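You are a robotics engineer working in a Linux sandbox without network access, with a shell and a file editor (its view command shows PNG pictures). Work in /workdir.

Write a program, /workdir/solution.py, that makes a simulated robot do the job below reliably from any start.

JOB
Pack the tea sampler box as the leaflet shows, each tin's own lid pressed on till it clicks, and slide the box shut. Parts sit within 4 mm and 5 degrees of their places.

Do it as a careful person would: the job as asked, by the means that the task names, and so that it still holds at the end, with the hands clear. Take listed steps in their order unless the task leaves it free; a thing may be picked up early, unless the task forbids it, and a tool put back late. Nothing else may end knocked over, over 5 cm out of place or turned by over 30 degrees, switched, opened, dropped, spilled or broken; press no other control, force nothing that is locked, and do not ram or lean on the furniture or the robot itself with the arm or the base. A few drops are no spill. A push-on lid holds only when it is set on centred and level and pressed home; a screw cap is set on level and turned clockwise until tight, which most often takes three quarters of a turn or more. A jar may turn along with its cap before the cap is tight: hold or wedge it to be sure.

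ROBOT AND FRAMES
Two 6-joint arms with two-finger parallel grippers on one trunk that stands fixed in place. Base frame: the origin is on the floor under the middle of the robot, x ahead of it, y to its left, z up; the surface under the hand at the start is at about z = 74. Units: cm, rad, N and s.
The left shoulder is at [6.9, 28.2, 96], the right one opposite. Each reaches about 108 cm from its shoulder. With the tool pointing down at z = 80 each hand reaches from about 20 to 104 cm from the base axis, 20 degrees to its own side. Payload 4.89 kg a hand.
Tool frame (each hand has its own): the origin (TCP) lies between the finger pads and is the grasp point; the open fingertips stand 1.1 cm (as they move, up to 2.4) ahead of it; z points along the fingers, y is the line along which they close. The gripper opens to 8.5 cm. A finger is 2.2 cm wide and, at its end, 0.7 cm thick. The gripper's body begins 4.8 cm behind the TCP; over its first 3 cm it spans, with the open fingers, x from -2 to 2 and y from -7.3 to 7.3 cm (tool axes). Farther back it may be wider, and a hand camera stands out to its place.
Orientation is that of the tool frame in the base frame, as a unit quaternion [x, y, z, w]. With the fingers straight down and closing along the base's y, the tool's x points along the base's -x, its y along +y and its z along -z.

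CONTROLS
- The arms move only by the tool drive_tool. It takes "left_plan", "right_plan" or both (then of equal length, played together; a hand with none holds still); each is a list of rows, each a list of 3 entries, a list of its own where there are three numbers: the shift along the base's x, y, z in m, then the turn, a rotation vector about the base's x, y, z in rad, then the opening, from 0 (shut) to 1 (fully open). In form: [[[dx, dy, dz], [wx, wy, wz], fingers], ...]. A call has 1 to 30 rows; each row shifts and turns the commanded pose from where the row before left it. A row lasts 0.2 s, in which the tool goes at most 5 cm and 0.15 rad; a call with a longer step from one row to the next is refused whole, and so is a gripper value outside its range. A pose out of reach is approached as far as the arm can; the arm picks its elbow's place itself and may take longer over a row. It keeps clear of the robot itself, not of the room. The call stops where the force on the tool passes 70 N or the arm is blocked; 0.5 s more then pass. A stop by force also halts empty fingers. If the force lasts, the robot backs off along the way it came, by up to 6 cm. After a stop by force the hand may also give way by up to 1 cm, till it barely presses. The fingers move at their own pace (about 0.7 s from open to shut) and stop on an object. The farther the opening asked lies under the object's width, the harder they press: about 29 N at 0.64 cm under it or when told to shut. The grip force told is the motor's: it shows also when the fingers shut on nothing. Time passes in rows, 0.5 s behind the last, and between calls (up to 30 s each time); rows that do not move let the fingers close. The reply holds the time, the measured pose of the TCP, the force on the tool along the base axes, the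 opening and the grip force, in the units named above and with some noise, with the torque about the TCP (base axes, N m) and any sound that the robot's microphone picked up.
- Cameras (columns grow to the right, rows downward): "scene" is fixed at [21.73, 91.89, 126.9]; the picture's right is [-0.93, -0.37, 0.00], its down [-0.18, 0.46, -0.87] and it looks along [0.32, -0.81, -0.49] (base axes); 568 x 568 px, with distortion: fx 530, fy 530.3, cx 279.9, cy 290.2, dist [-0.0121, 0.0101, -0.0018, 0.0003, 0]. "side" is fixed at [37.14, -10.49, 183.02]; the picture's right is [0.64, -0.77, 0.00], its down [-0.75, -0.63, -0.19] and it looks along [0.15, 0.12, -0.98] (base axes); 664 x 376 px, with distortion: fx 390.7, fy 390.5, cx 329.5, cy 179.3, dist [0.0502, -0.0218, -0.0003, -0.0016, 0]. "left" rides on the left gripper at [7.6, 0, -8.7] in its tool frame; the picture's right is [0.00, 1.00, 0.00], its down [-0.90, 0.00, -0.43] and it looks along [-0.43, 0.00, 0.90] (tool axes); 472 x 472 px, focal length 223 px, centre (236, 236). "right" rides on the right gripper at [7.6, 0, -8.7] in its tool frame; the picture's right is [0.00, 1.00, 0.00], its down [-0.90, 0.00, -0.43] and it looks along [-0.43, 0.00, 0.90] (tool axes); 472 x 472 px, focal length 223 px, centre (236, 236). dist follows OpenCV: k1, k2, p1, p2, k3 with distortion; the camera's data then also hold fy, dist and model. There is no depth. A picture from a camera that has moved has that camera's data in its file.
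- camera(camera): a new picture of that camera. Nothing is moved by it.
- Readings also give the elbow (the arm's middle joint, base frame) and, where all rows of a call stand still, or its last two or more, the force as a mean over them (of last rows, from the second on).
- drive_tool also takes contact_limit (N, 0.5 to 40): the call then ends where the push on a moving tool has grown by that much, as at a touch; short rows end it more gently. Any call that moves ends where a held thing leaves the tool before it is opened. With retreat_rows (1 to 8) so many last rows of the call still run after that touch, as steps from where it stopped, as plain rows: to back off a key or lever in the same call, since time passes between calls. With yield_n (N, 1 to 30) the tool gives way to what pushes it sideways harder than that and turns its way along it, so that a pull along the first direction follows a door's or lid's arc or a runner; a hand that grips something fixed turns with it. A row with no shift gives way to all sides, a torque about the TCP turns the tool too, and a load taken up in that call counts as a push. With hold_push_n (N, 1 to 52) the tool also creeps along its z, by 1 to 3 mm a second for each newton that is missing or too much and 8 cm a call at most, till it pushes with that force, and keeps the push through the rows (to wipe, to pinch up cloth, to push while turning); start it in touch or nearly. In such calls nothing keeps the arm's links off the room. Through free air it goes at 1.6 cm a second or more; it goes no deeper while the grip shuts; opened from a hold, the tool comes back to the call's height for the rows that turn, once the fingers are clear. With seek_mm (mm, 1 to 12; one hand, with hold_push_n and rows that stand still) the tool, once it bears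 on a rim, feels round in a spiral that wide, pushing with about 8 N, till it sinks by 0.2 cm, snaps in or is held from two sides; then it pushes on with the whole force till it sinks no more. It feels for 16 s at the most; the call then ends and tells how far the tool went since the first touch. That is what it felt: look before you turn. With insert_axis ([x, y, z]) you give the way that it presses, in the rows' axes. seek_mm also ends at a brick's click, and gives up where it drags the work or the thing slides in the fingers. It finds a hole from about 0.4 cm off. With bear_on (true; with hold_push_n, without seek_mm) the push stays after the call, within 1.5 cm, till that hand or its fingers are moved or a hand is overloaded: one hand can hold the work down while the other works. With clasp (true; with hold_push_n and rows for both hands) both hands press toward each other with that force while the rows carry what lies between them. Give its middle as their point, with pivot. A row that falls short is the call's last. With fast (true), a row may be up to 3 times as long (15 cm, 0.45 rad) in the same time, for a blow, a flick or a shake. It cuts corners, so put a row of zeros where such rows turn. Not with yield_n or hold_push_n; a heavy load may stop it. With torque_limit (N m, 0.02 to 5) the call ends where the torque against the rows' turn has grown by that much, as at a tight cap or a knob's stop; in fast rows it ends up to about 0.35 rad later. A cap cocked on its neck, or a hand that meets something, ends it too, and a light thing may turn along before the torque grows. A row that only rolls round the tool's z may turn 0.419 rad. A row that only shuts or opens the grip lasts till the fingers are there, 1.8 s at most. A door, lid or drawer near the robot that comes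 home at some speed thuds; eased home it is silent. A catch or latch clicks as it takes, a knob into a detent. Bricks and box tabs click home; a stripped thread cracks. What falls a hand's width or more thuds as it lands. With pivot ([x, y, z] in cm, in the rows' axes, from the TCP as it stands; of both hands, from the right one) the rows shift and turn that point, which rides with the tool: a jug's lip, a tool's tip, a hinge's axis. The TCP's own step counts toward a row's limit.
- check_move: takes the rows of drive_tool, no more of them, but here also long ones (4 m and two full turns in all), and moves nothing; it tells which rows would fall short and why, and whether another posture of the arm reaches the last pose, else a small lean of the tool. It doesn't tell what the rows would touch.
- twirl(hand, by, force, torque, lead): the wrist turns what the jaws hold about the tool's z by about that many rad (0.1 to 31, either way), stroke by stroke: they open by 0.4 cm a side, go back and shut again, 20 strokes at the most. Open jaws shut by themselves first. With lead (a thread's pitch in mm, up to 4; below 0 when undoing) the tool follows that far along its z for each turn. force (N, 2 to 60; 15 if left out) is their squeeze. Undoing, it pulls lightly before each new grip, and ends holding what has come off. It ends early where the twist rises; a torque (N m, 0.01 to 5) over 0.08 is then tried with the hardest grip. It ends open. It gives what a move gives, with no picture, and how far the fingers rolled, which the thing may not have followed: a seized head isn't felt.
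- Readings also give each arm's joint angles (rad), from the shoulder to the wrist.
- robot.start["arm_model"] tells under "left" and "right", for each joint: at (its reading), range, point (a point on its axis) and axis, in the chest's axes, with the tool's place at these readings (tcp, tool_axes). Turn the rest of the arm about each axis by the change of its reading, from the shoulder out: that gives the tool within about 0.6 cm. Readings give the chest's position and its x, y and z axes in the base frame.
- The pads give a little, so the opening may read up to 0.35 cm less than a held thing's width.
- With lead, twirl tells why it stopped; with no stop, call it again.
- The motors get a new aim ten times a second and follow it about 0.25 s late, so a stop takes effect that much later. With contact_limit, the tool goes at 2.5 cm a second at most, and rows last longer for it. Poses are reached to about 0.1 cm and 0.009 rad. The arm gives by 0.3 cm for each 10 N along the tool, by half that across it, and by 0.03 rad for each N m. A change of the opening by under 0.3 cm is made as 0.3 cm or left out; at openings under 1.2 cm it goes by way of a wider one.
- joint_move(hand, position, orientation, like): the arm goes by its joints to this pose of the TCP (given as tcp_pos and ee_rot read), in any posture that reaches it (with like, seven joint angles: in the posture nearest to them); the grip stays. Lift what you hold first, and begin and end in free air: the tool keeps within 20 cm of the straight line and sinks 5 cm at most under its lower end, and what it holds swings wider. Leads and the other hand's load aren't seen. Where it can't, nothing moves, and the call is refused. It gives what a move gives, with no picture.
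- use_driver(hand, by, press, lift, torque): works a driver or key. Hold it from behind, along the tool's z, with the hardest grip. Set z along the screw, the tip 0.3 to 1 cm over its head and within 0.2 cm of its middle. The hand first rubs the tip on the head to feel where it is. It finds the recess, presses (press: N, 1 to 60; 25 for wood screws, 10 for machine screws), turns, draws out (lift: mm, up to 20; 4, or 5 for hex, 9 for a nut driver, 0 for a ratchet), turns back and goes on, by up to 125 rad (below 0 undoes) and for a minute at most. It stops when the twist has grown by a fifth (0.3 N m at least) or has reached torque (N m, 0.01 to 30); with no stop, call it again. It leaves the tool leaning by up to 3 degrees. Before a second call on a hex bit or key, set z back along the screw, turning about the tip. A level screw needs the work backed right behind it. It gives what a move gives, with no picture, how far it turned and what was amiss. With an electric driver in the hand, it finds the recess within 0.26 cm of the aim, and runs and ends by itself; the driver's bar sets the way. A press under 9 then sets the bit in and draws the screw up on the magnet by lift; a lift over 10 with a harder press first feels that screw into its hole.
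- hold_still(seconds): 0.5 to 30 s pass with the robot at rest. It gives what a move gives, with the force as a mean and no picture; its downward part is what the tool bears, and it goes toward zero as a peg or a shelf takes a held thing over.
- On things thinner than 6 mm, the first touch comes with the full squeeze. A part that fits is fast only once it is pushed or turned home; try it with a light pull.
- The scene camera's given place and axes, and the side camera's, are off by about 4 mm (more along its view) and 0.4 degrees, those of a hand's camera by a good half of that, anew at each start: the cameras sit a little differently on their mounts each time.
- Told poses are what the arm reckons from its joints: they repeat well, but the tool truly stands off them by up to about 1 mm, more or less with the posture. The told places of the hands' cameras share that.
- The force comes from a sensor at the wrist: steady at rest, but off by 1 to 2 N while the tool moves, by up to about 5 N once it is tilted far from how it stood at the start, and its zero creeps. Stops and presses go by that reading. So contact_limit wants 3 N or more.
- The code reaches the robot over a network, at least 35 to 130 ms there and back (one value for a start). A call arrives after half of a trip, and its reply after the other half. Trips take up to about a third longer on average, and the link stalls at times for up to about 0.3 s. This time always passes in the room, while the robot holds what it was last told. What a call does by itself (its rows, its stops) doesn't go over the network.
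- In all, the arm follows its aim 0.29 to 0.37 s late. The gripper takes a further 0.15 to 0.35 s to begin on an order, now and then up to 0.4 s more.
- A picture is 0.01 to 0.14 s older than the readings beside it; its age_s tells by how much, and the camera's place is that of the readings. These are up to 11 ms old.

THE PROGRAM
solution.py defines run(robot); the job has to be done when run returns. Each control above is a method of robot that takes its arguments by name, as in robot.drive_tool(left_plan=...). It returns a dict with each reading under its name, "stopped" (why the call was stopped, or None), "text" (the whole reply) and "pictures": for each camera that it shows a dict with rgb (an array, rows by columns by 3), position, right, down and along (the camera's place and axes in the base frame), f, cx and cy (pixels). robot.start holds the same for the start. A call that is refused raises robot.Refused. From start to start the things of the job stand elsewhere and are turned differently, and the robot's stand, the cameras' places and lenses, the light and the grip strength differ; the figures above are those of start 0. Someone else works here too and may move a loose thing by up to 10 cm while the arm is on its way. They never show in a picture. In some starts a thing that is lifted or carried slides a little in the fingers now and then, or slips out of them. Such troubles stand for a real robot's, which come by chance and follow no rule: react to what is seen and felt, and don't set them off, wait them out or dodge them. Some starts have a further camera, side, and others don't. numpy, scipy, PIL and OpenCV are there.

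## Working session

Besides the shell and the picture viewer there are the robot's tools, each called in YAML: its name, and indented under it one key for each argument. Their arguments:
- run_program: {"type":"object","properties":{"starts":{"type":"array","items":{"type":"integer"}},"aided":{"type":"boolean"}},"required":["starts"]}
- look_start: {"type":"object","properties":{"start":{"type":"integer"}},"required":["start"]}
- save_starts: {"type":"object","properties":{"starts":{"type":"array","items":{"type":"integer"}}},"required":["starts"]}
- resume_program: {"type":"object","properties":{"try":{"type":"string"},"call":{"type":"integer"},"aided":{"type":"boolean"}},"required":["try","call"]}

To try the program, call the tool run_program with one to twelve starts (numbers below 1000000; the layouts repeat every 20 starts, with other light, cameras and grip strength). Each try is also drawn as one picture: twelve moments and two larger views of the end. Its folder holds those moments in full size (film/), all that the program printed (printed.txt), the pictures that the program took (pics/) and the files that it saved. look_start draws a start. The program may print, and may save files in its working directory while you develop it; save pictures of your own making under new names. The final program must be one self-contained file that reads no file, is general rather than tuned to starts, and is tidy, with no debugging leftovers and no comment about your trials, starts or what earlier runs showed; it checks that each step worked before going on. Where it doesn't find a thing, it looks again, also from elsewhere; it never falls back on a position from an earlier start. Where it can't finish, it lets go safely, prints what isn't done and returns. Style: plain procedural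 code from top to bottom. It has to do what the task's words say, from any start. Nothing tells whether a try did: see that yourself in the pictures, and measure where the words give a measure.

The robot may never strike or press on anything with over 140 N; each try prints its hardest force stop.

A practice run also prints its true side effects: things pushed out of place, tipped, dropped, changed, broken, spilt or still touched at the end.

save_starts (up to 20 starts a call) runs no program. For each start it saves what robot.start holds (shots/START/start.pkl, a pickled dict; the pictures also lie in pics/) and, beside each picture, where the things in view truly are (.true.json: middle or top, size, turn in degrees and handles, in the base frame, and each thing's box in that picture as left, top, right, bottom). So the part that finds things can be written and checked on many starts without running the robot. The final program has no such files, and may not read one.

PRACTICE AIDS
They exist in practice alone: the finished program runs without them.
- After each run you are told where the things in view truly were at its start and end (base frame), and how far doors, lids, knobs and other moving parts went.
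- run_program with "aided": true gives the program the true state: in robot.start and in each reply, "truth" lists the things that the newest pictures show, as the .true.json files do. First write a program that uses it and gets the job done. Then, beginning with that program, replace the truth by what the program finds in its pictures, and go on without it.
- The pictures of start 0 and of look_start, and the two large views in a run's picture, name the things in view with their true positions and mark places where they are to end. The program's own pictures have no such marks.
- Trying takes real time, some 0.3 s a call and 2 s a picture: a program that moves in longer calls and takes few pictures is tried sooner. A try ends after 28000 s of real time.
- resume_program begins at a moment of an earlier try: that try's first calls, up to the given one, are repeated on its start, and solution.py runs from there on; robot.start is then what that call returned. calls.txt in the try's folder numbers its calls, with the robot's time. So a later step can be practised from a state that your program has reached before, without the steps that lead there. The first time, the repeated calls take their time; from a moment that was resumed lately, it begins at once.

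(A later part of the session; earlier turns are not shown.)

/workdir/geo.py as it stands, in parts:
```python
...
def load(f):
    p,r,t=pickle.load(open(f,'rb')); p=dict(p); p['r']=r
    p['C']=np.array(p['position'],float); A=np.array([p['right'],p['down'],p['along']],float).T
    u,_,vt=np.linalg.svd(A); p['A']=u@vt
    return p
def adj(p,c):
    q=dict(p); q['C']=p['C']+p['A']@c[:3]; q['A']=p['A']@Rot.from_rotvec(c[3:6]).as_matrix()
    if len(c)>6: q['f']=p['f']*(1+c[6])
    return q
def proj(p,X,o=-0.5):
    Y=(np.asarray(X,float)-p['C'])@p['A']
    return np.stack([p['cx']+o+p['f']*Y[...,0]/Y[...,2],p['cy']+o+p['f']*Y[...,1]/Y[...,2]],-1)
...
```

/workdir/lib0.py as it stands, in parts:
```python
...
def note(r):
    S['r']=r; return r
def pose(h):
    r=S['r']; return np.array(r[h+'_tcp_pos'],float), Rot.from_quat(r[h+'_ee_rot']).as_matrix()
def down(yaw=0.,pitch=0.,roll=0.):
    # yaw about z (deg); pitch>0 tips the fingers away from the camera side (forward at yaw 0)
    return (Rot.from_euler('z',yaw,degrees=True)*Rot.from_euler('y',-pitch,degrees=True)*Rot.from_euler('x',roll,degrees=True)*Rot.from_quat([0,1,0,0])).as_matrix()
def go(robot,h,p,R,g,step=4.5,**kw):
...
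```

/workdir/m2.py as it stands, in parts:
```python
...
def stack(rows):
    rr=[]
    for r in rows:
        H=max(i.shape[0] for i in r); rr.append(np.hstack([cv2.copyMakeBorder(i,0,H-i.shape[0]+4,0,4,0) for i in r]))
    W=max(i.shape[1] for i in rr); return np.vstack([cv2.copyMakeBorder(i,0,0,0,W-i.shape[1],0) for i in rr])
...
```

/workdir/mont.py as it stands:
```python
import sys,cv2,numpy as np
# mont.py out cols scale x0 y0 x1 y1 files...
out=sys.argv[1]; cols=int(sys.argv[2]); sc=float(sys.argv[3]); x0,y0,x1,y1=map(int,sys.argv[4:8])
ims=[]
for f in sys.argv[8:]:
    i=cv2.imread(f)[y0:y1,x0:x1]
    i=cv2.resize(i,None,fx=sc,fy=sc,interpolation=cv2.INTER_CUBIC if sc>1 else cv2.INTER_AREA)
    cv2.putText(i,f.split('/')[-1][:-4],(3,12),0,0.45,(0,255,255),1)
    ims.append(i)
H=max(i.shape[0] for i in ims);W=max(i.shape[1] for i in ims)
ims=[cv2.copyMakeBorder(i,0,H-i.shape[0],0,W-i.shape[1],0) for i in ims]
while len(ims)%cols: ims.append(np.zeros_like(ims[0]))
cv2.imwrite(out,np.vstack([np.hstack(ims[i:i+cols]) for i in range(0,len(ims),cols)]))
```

View /workdir/v/a.png

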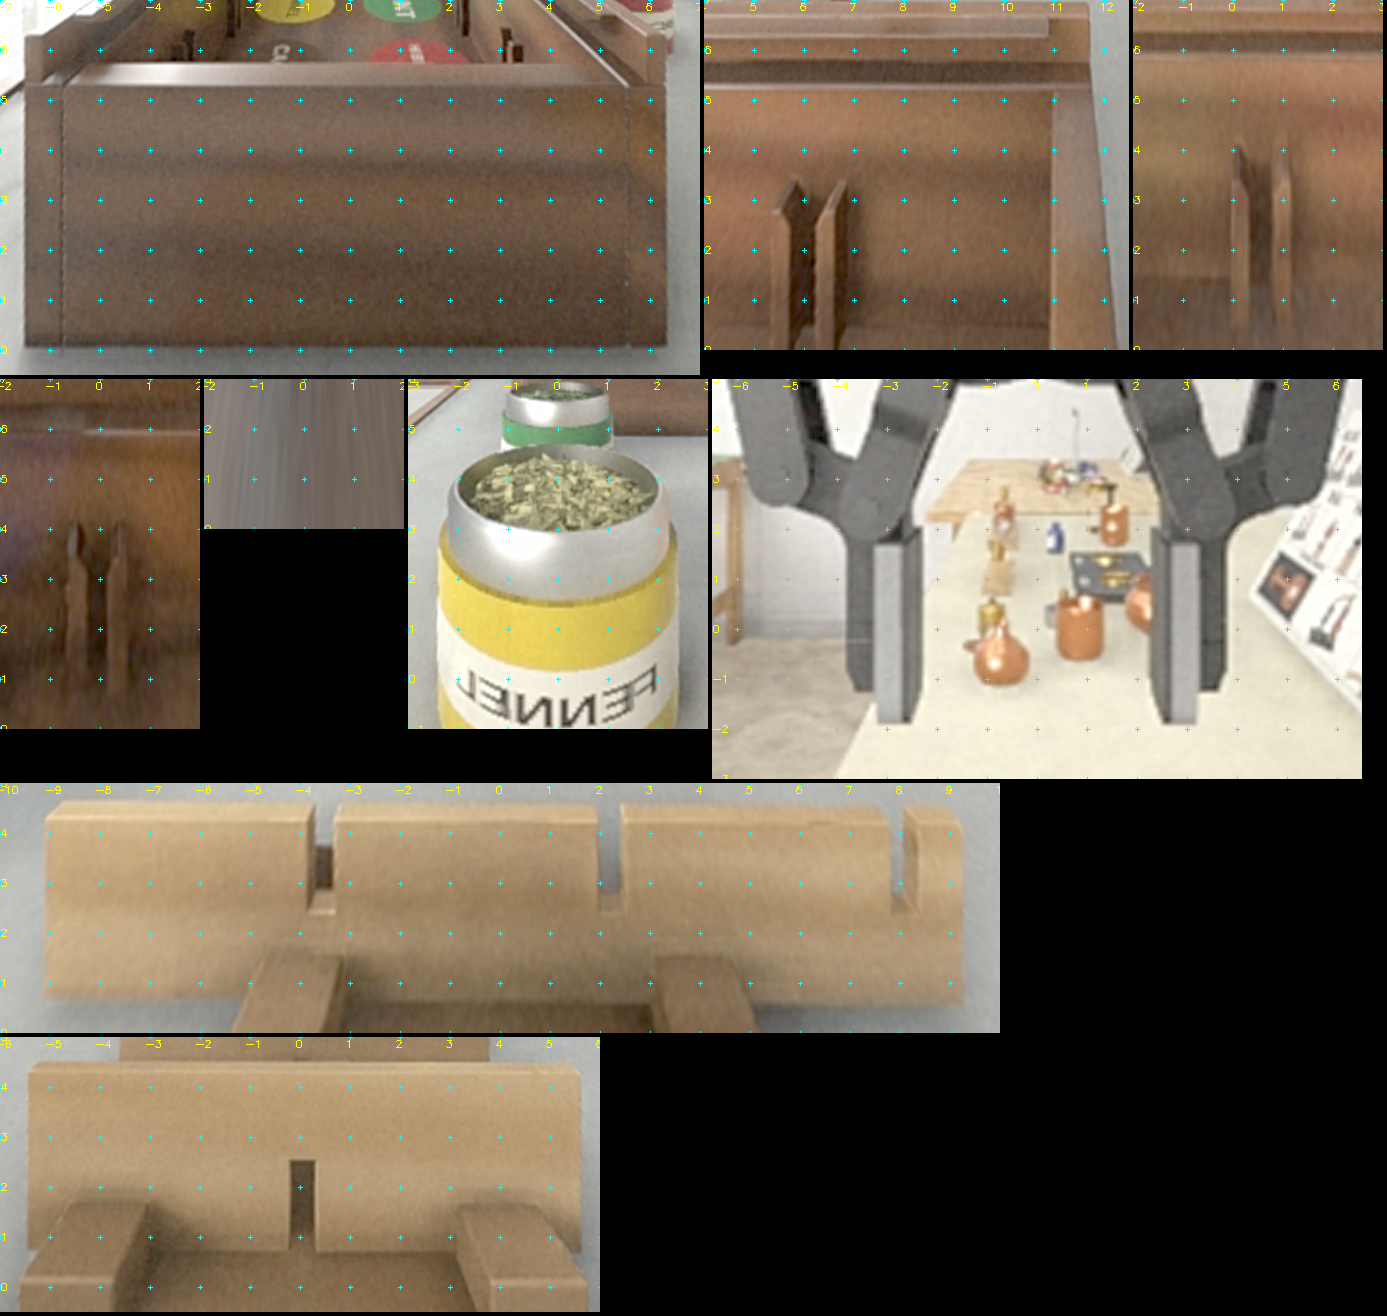

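```bash
cd /workdir
cat > m3.py <<'E'
from geo import *
from m2 import fr
def img(p): 
    if 'F' not in p: p['F']=cv2.GaussianBlur(p['rgb'].astype(np.float32),(0,0),0.7)
    return p['F']
def measure(p,P,T,reach):
    uv=proj(p,P); t=proj(p,P+0.02*T)-uv; t/=np.linalg.norm(t,axis=1)[:,None]; n=np.stack([t[:,1],-t[:,0]],1)
    s=np.arange(-reach-1,reach+1.01,0.25)
    pr=0
    for k in(-2,-1,0,1,2):
        g=(uv[:,None]+s[None,:,None]*n[:,None]+k*t[:,None]).astype(np.float32)
        pr=pr+cv2.remap(img(p),g[...,0],g[...,1],cv2.INTER_CUBIC)/5
    d=np.linalg.norm(pr[:,4:]-pr[:,:-4],axis=2); s=s[2:-2]
    pk=(d[:,1:-1]>=d[:,2:])&(d[:,1:-1]>d[:,:-2])
    sc=np.where(pk,d[:,1:-1]*np.exp(-0.5*(s[1:-1]/reach*1.3)**2),0); i=sc.argmax(1)+1; a=np.arange(len(i))
    l,m,r=d[a,i-1],d[a,i],d[a,i+1]
    o=s[i]+0.25*np.clip((l-r)/(2*(l-2*m+r)-1e-6),-.5,.5)
    ok=(sc.max(1)>3)&(uv[:,0]>6)&(uv[:,0]<466)&(uv[:,1]>6)&(uv[:,1]<264)&((P-p['C'])@p['A'][:,2]>1)
    return uv+o[:,None]*n,n,np.where(ok,np.minimum(1,m/15),0)
def hidden(c,P,B):
    d=c-P; d/=np.linalg.norm(d,axis=1)[:,None]; d[abs(d)<1e-9]=1e-9
    lo=(B[None,:,0::2]+0.03-P[:,None])/d[:,None]; hi=(B[None,:,1::2]-0.03-P[:,None])/d[:,None]
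    a=np.minimum(lo,hi).max(2); b=np.maximum(lo,hi).min(2)
    return ((b>a)&(b>0)).any(1)
def seg(a,b,n): 
    a,b=np.array(a,float),np.array(b,float); return a+(b-a)*((np.arange(n)+.5)/n)[:,None],np.tile((b-a)/np.linalg.norm(b-a),(n,1))
def circ(x,y,z,r,n):
    a=np.arange(n)*2*np.pi/n; return np.stack([x+r*np.cos(a),y+r*np.sin(a),z+0*a],1),np.stack([-np.sin(a),np.cos(a),0*a],1)
D0=dict(L=11.7,W=6.4,H=6.2,ledge=5.2,wi=5.65,li=10.95,rail=11.35,floor=.5,r=2.15,u0=-8.225,pitch=5.85,v0=2.925,lip=5.65)
def model(D):
    L,W,H=D['L'],D['W'],D['H']; E=[]
    for s in(1,-1):
        E+=[seg((-L,s*W,H),(L,s*W,H),40),seg((-11.3,s*D['lip'],H),(10.8,s*D['lip'],H),40),seg((-10.8,s*D['wi'],D['ledge']),(10.8,s*D['wi'],D['ledge']),20)]
        E+=[seg((s*D['li'],-5.5,D['ledge']),(s*D['li'],5.5,D['ledge']),20)]
        for t in(1,-1): E+=[seg((t*L,s*W,0.3),(t*L,s*W,H),10)]
        for k in range(3): E+=[circ(D['u0']+k*D['pitch'],s*D['v0'],D['floor'],D['r'],30)]
    E+=[seg((-L,-W,H),(-L,W,H),24),seg((L,-6,D['ledge']),(L,6,D['ledge']),24),seg((-D['rail'],-5.5,H),(-D['rail'],5.5,H),20)]
    return np.vstack([e[0] for e in E]),np.vstack([e[1] for e in E])
SOL=np.array([[-11.7,11.7,5.65,6.4,0,5.2],[-11.7,11.7,-6.4,-5.65,0,5.2],[10.95,11.7,-6.4,6.4,0,5.2],[-11.7,-10.95,-6.4,6.4,0,5.2],[-11.7,11.7,6.05,6.4,5,6.2],[-11.7,11.7,-6.4,-6.05,5,6.2],[-11.7,-11.35,-6.4,6.4,5,6.2],[-11.7,10.9,5.65,6.4,5.75,6.2],[-11.7,10.9,-6.4,-5.65,5.75,6.2]])
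if __name__=='__main__':
  for run,names,c0 in(('002','box_top box_a box_b box_c box_d',[-0.2113,-0.0149,0.361,-0.0004,-0.0069,-0.0056]),('003','box_top rib_side rib_side2 groove_side groove_side2 rib_end peg peg2 groove_end groove_end2 groove_end3',[-0.1721,0.1476,-0.3348,0.0088,0.0085,-0.0019])):
    V=[load(f'runs/{run}_start0/{n}.pkl') for n in names.split()]
    keys=[k for k in D0 if k!='H']
    x=np.r_[c0,62.8,6.7,74,-89,[D0[k] for k in keys]]
    def un(x):
        D=dict(D0); D.update(zip(keys,x[10:])); P,T=model(D); R=Rot.from_euler('z',x[9],degrees=True).as_matrix()
        return [adj(p,x[:6]) for p in V],P,P@R.T+x[6:9],T@R.T,R
    for reach in(3,2,2,1.5):
        Q,P0,P,T,R=un(x); M=[]
        for q in Q:
            a,n,w=measure(q,P,T,reach); w=w*~hidden((q['C']-x[6:9])@R,model(D0)[0],SOL); M.append((a,n,w))
        def res(x):
            Q,_,P,_,_=un(x); return np.concatenate([(((proj(q,P)-a)*n).sum(1)*w)[w>0] for q,(a,n,w) in zip(Q,M)])
        s=least_squares(res,x,loss='cauchy',f_scale=0.4,x_scale='jac'); x=s.x
    print(x[:10].round(4),dict(zip(keys,x[10:].round(3).tolist())),np.median(abs(res(x))))
E
python3 m3.py
```

```text
[-1.62200e-01  1.67000e-02  3.29900e-01  5.00000e-04 -8.70000e-03
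 -6.50000e-03  6.27535e+01  6.71090e+00  7.41128e+01 -8.90954e+01] {'L': 11.701, 'W': 6.387, 'ledge': 5.192, 'wi': 5.65, 'li': 10.904, 'rail': 11.321, 'floor': 0.667, 'r': 2.115, 'u0': -8.198, 'pitch': 5.811, 'v0': 2.909, 'lip': 5.611} 0.1565887010983215
[-1.31200e-01  3.43000e-02 -3.49500e-01  2.90000e-03  4.80000e-03
 -1.10000e-03  6.27289e+01  6.64770e+00  7.40672e+01 -8.91392e+01] {'L': 11.677, 'W': 6.376, 'ledge': 5.185, 'wi': 5.677, 'li': 10.883, 'rail': 11.323, 'floor': 0.657, 'r': 2.105, 'u0': -8.202, 'pitch': 5.8, 'v0': 2.898, 'lip': 5.59} 0.24353132459682392
```

```bash
cd /workdir; cat > m4.py <<'E'
from geo import *
from m3 import seg,img
out=[]
for run,h,names,c0 in(('002','right','rack_top scoop_top lid_top box_a rack_b lid_b',[-0.19,0,0.345,0,-0.0078,-0.006]),('003','left','rack_top lid_bar cap_side peg2 box_top',[-0.15,0.06,-0.345,0.004,0.006,-0.0014])):
    V=[adj(load(f'runs/{run}_start0/{n}.pkl'),np.array(c0)) for n in names.split()]
    p=V[0]; r=p['r']; R=Rot.from_quat(r[h+'_ee_rot']).as_matrix()
    q=dict(p,C=R.T@(p['C']-r[h+'_tcp_pos']),A=R.T@p['A']); print(q['C'],[v['r'][h+'_gripper_width'] for v in V])
    med=np.mean([v['rgb'] for v in V],0)[:,:,::-1]
    S=5; im=cv2.resize((255*(med[260:380,90:382]/255)**.6).astype(np.uint8),None,fx=S,fy=S,interpolation=cv2.INTER_CUBIC)
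    w=4.265;t=1.1
    for s in(1,-1):
        for a,b in(((1.1,s*w,t),(1.1,s*(w+.65),t)),((1.1,s*w,t),(-1.1,s*w,t)),((-1.1,s*w,t),(-1.1,s*w,t-3.75)),((1.1,s*w,t),(1.1,s*w,t-3.75)),((1.1,s*(w+.65),t),(1.1,s*(w+.65),t-3.75))):
            for x in (proj(q,seg(a,b,8)[0])-[90,260]+.5)*S-.5: cv2.circle(im,tuple(np.round(x).astype(int).tolist()),1,(0,0,255),-1)
    out.append(im)
cv2.imwrite('v/a.png',np.vstack(out))
E
python3 m4.py
```

```text
[ 7.43638332 -0.25976834 -8.45830623] [8.53, 8.53, 8.53, 8.53, 8.53, 8.53]
[ 7.65079503 -0.20704606 -9.06640554] [8.53, 8.53, 8.53, 8.53, 8.53]
```

View /workdir/v/a.png

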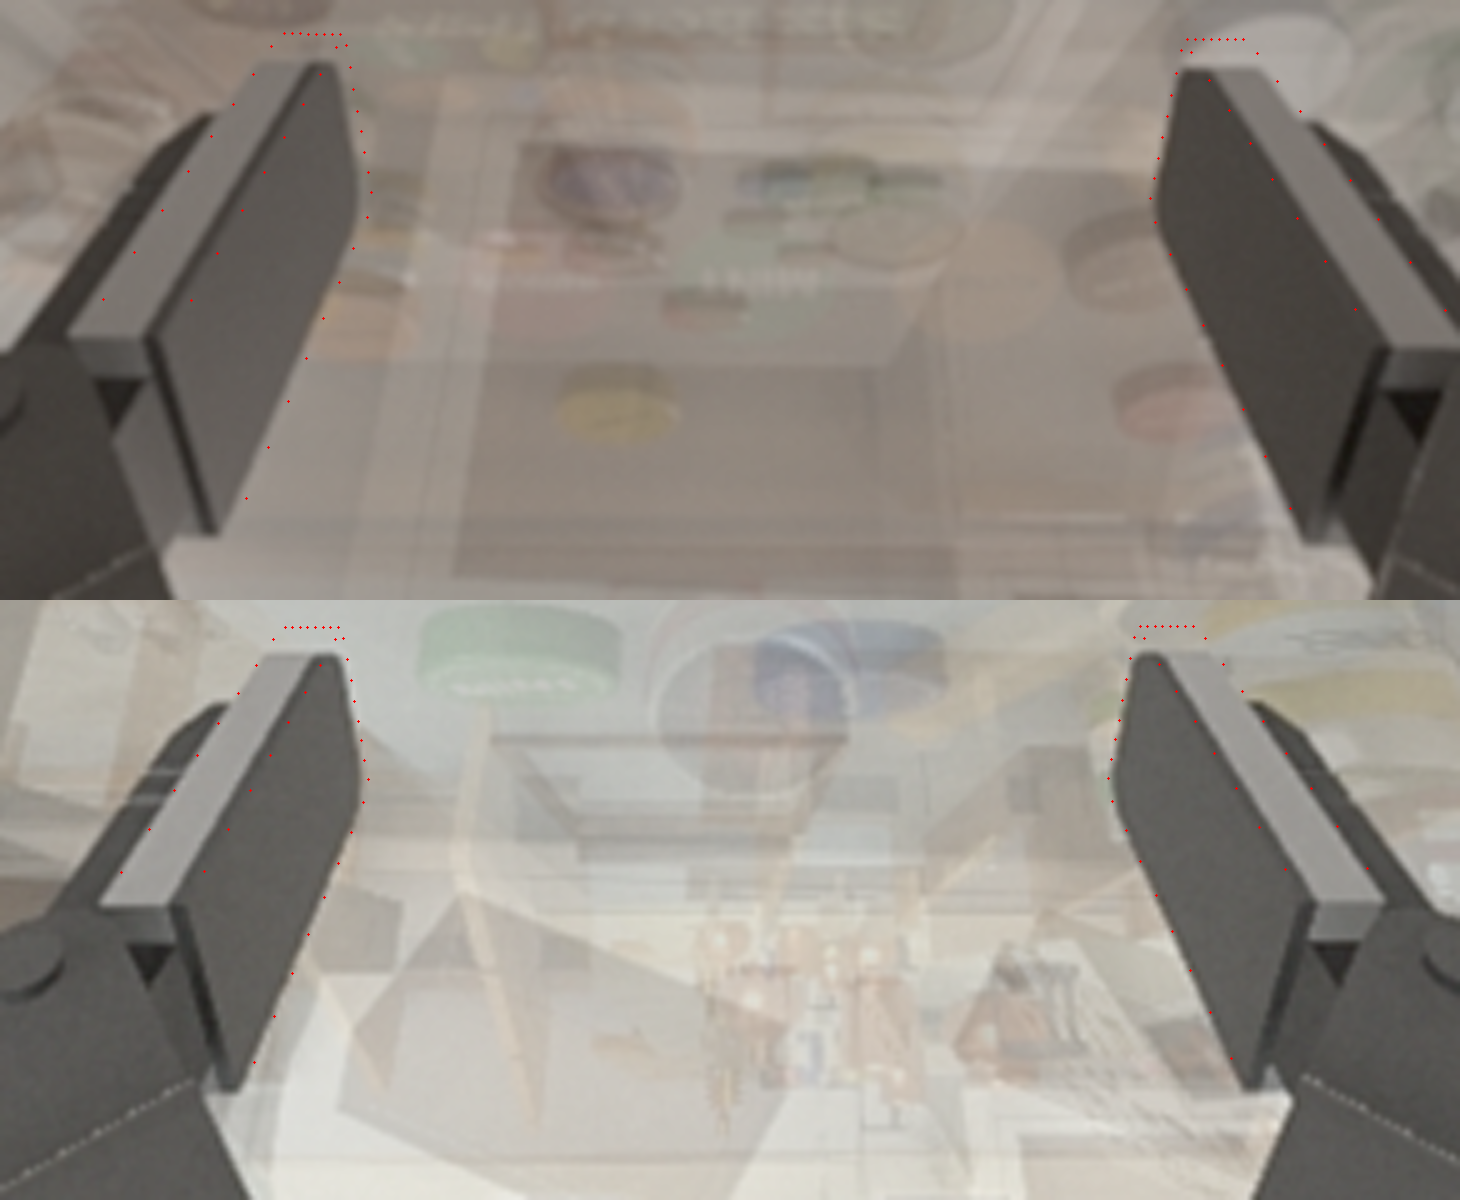

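```bash
cd /workdir; df -h . | tail -1; ls runs/003_start0/pics | head -5; ls runs/003_start0/film | head -30 | tr '\n' ' '
cat lib0.py > solution.py; cat >> solution.py <<'E'
def go2(robot,pl,pr):
    plans={}
    ds={h:(np.array(p,float)-pose(h)[0],Rot.from_matrix(down()@pose(h)[1].T).as_rotvec()) for h,p in(('left',pl),('right',pr))}
    n=int(max(1,max(max(np.ceil(np.linalg.norm(d)/4.5),np.ceil(np.linalg.norm(w)/.14)) for d,w in ds.values())))
    r=note(robot.drive_tool(**{h+'_plan':[[list(d/n/100),list(w/n),1]]*n+[[[0,0,0],[0,0,0],1]] for h,(d,w) in ds.items()}))
    if r['stopped']: print(r['stopped'])
def snap(robot,h,name):
    r=robot.camera(camera=h); p=r['pictures'][h]
    pickle.dump((p,{k:v for k,v in S['r'].items() if k!='pictures' and k!='truth'},r.get('truth')),open(name+'.pkl','wb'))
def view(robot,h,t,hgt,yaw,pitch,name,row=150):
    R=down(yaw,pitch)
    al=R@np.array([-0.4306,0,0.9025]); dn=R@np.array([-0.9025,0,-0.4306])
    ray=al+dn*(row-236)/223.4
    c=np.array(t,float)+ray*hgt/ray[2]
    go(robot,h,c-R@np.array([7.6,0,-8.7]),R,1)
    note(robot.drive_tool(**{h+'_plan':[[[0,0,0],[0,0,0],1]]}))
    snap(robot,h,name)
def run(robot):
    note(robot.start)
    T={t['name']:t for t in robot.start['truth']}
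    for i,x in enumerate((46,62,78)):
        go2(robot,[x,27,110],[x,-22,110])
        for h in('left','right'): snap(robot,h,f'ov_{h}{i}')
    b=np.array(T['sampler box']['centre']); b[2]=74
    for h,park in(('right',([50,45,110],[55,-15,110])),('left',([55,15,110],[50,-50,110]))):
        go2(robot,*park)
        view(robot,h,b,38,0,0,f'cal_{h}0')
        view(robot,h,b,23,0,0,f'cal_{h}1')
        view(robot,h,b,23,0,25,f'cal_{h}4')
        view(robot,h,b,24,80,0,f'cal_{h}2')
        view(robot,h,b,25,0,-20,f'cal_{h}5',row=200)
        view(robot,h,b,24,-80,0,f'cal_{h}3')
        go(robot,h,[55,0,110],down(),1)
E
```

```text
/dev/vda        252G  1.5G   80G   2% /
000_left.json
000_left.png
000_right.json
000_right.png
000_scene.json
00_0s.png 01_11s.png 02_16s.png 03_31s.png 04_36s.png 05_49s.png 06_55s.png 07_66s.png 08_73s.png 09_85s.png 10_91s.png 11_99s.png 
```

run_program:
  starts: [21,24]
  aided: true

```text
start 21: the program ran to its end; ended at 56 s after 49 calls; force stops 0; side effects: none; picture: runs/004_start21/film.png
truly, at the start (base frame, cm): sampler box middle [73.3, -10.3, 77.1], turned -14.0 degrees; long divider middle [66.0, -30.5, 76.4], turned -75.0 degrees; short divider middle [54.4, -33.6, 76.4], turned -75.0 degrees; short divider middle [58.3, -32.6, 76.4], turned -75.0 degrees; short divider middle [62.1, -31.5, 76.4], turned -75.0 degrees; rooibos tin middle [78.6, 4.5, 75.9], turned -28.0 degrees; mint tin middle [71.1, 37.4, 75.9], turned 148.0 degrees; hibiscus tin middle [68.6, 5.2, 75.9], turned 153.0 degrees; blue pea tin middle [93.8, 21.8, 75.9], turned 131.0 degrees; fennel tin middle [61.7, 26.0, 75.9], turned -144.0 degrees; cacao tin middle [83.5, 16.8, 75.9], turned -36.0 degrees; caddy scoop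 middle [81.0, -29.1, 74.9], turned -94.0 degrees; sliding lid middle [50.3, -7.9, 74.9], turned -85.0 degrees; rooibos lid middle [49.9, 24.6, 74.6], turned 159.0 degrees; mint lid middle [75.9, 23.4, 74.6], turned -90.0 degrees; hibiscus lid middle [46.1, 15.1, 74.6], turned -159.0 degrees
truly, at the end (base frame, cm): sampler box middle [73.3, -10.3, 77.1], turned -14.0 degrees; long divider middle [66.0, -30.5, 76.4], turned -75.0 degrees; short divider middle [54.4, -33.6, 76.4], turned -75.0 degrees; short divider middle [58.3, -32.6, 76.4], turned -75.0 degrees; short divider middle [62.1, -31.5, 76.4], turned -75.0 degrees; rooibos tin middle [78.6, 4.5, 75.9], turned -28.0 degrees; mint tin middle [71.1, 37.4, 75.9], turned 148.0 degrees; hibiscus tin middle [68.6, 5.2, 75.9], turned 153.0 degrees; blue pea tin middle [93.8, 21.8, 75.9], turned 131.0 degrees; fennel tin middle [61.7, 26.0, 75.9], turned -144.0 degrees; cacao tin middle [83.5, 16.8, 75.9], turned -36.0 degrees; caddy scoop middle [81.0, -29.1, 74.9], turned -94.0 degrees; sliding lid middle [50.3, -7.9, 74.9], turned -85.0 degrees; rooibos lid middle [49.9, 24.6, 74.6], turned 159.0 degrees; mint lid middle [75.9, 23.4, 74.6], turned -90.0 degrees; hibiscus lid middle [46.1, 15.1, 74.6], turned -159.0 degrees

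start 24: the program ran to its end; ended at 55 s after 49 calls; force stops 0; side effects: none; picture: runs/004_start24/film.png
truly, at the start (base frame, cm): sampler box middle [63.6, -4.2, 77.1], turned 84.0 degrees; long divider middle [52.4, -38.8, 76.4], turned -117.0 degrees; short divider middle [41.8, -33.2, 76.4], turned -117.0 degrees; short divider middle [45.3, -35.0, 76.4], turned -117.0 degrees; short divider middle [48.9, -36.9, 76.4], turned -117.0 degrees; rooibos tin middle [63.3, 28.2, 75.9], turned 61.0 degrees; mint tin middle [67.2, 12.7, 75.9], turned 20.0 degrees; hibiscus tin middle [75.9, -10.6, 75.9], turned 0.0 degrees; blue pea tin middle [51.5, 8.0, 75.9], turned -118.0 degrees; fennel tin middle [80.3, 32.9, 75.9], turned 105.0 degrees; cacao tin middle [55.6, 36.3, 75.9], turned 132.0 degrees; caddy scoop middle [66.8, -25.0, 74.9], turned -166.0 degrees; sliding lid middle [44.5, -11.5, 74.9], turned -102.0 degrees; rooibos lid middle [50.4, 25.7, 74.6], turned -92.0 degrees; mint lid middle [43.7, 12.3, 74.6], turned -97.0 degrees; hibiscus lid middle [40.7, 19.5, 74.6], turned 4.0 degrees
truly, at the end (base frame, cm): sampler box middle [63.6, -4.2, 77.1], turned 84.0 degrees; long divider middle [52.4, -38.8, 76.4], turned -117.0 degrees; short divider middle [41.8, -33.2, 76.4], turned -117.0 degrees; short divider middle [45.3, -35.0, 76.4], turned -117.0 degrees; short divider middle [48.9, -36.9, 76.4], turned -117.0 degrees; rooibos tin middle [63.3, 28.2, 75.9], turned 61.0 degrees; mint tin middle [67.2, 12.7, 75.9], turned 20.0 degrees; hibiscus tin middle [75.9, -10.6, 75.9], turned 0.0 degrees; blue pea tin middle [51.5, 8.0, 75.9], turned -118.0 degrees; fennel tin middle [80.3, 32.9, 75.9], turned 105.0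 degrees; cacao tin middle [55.6, 36.3, 75.9], turned 132.0 degrees; caddy scoop middle [66.8, -25.0, 74.9], turned -166.0 degrees; sliding lid middle [44.5, -11.5, 74.9], turned -102.0 degrees; rooibos lid middle [50.4, 25.7, 74.6], turned -92.0 degrees; mint lid middle [43.7, 12.3, 74.6], turned -97.0 degrees; hibiscus lid middle [40.7, 19.5, 74.6], turned 4.0 degrees
```

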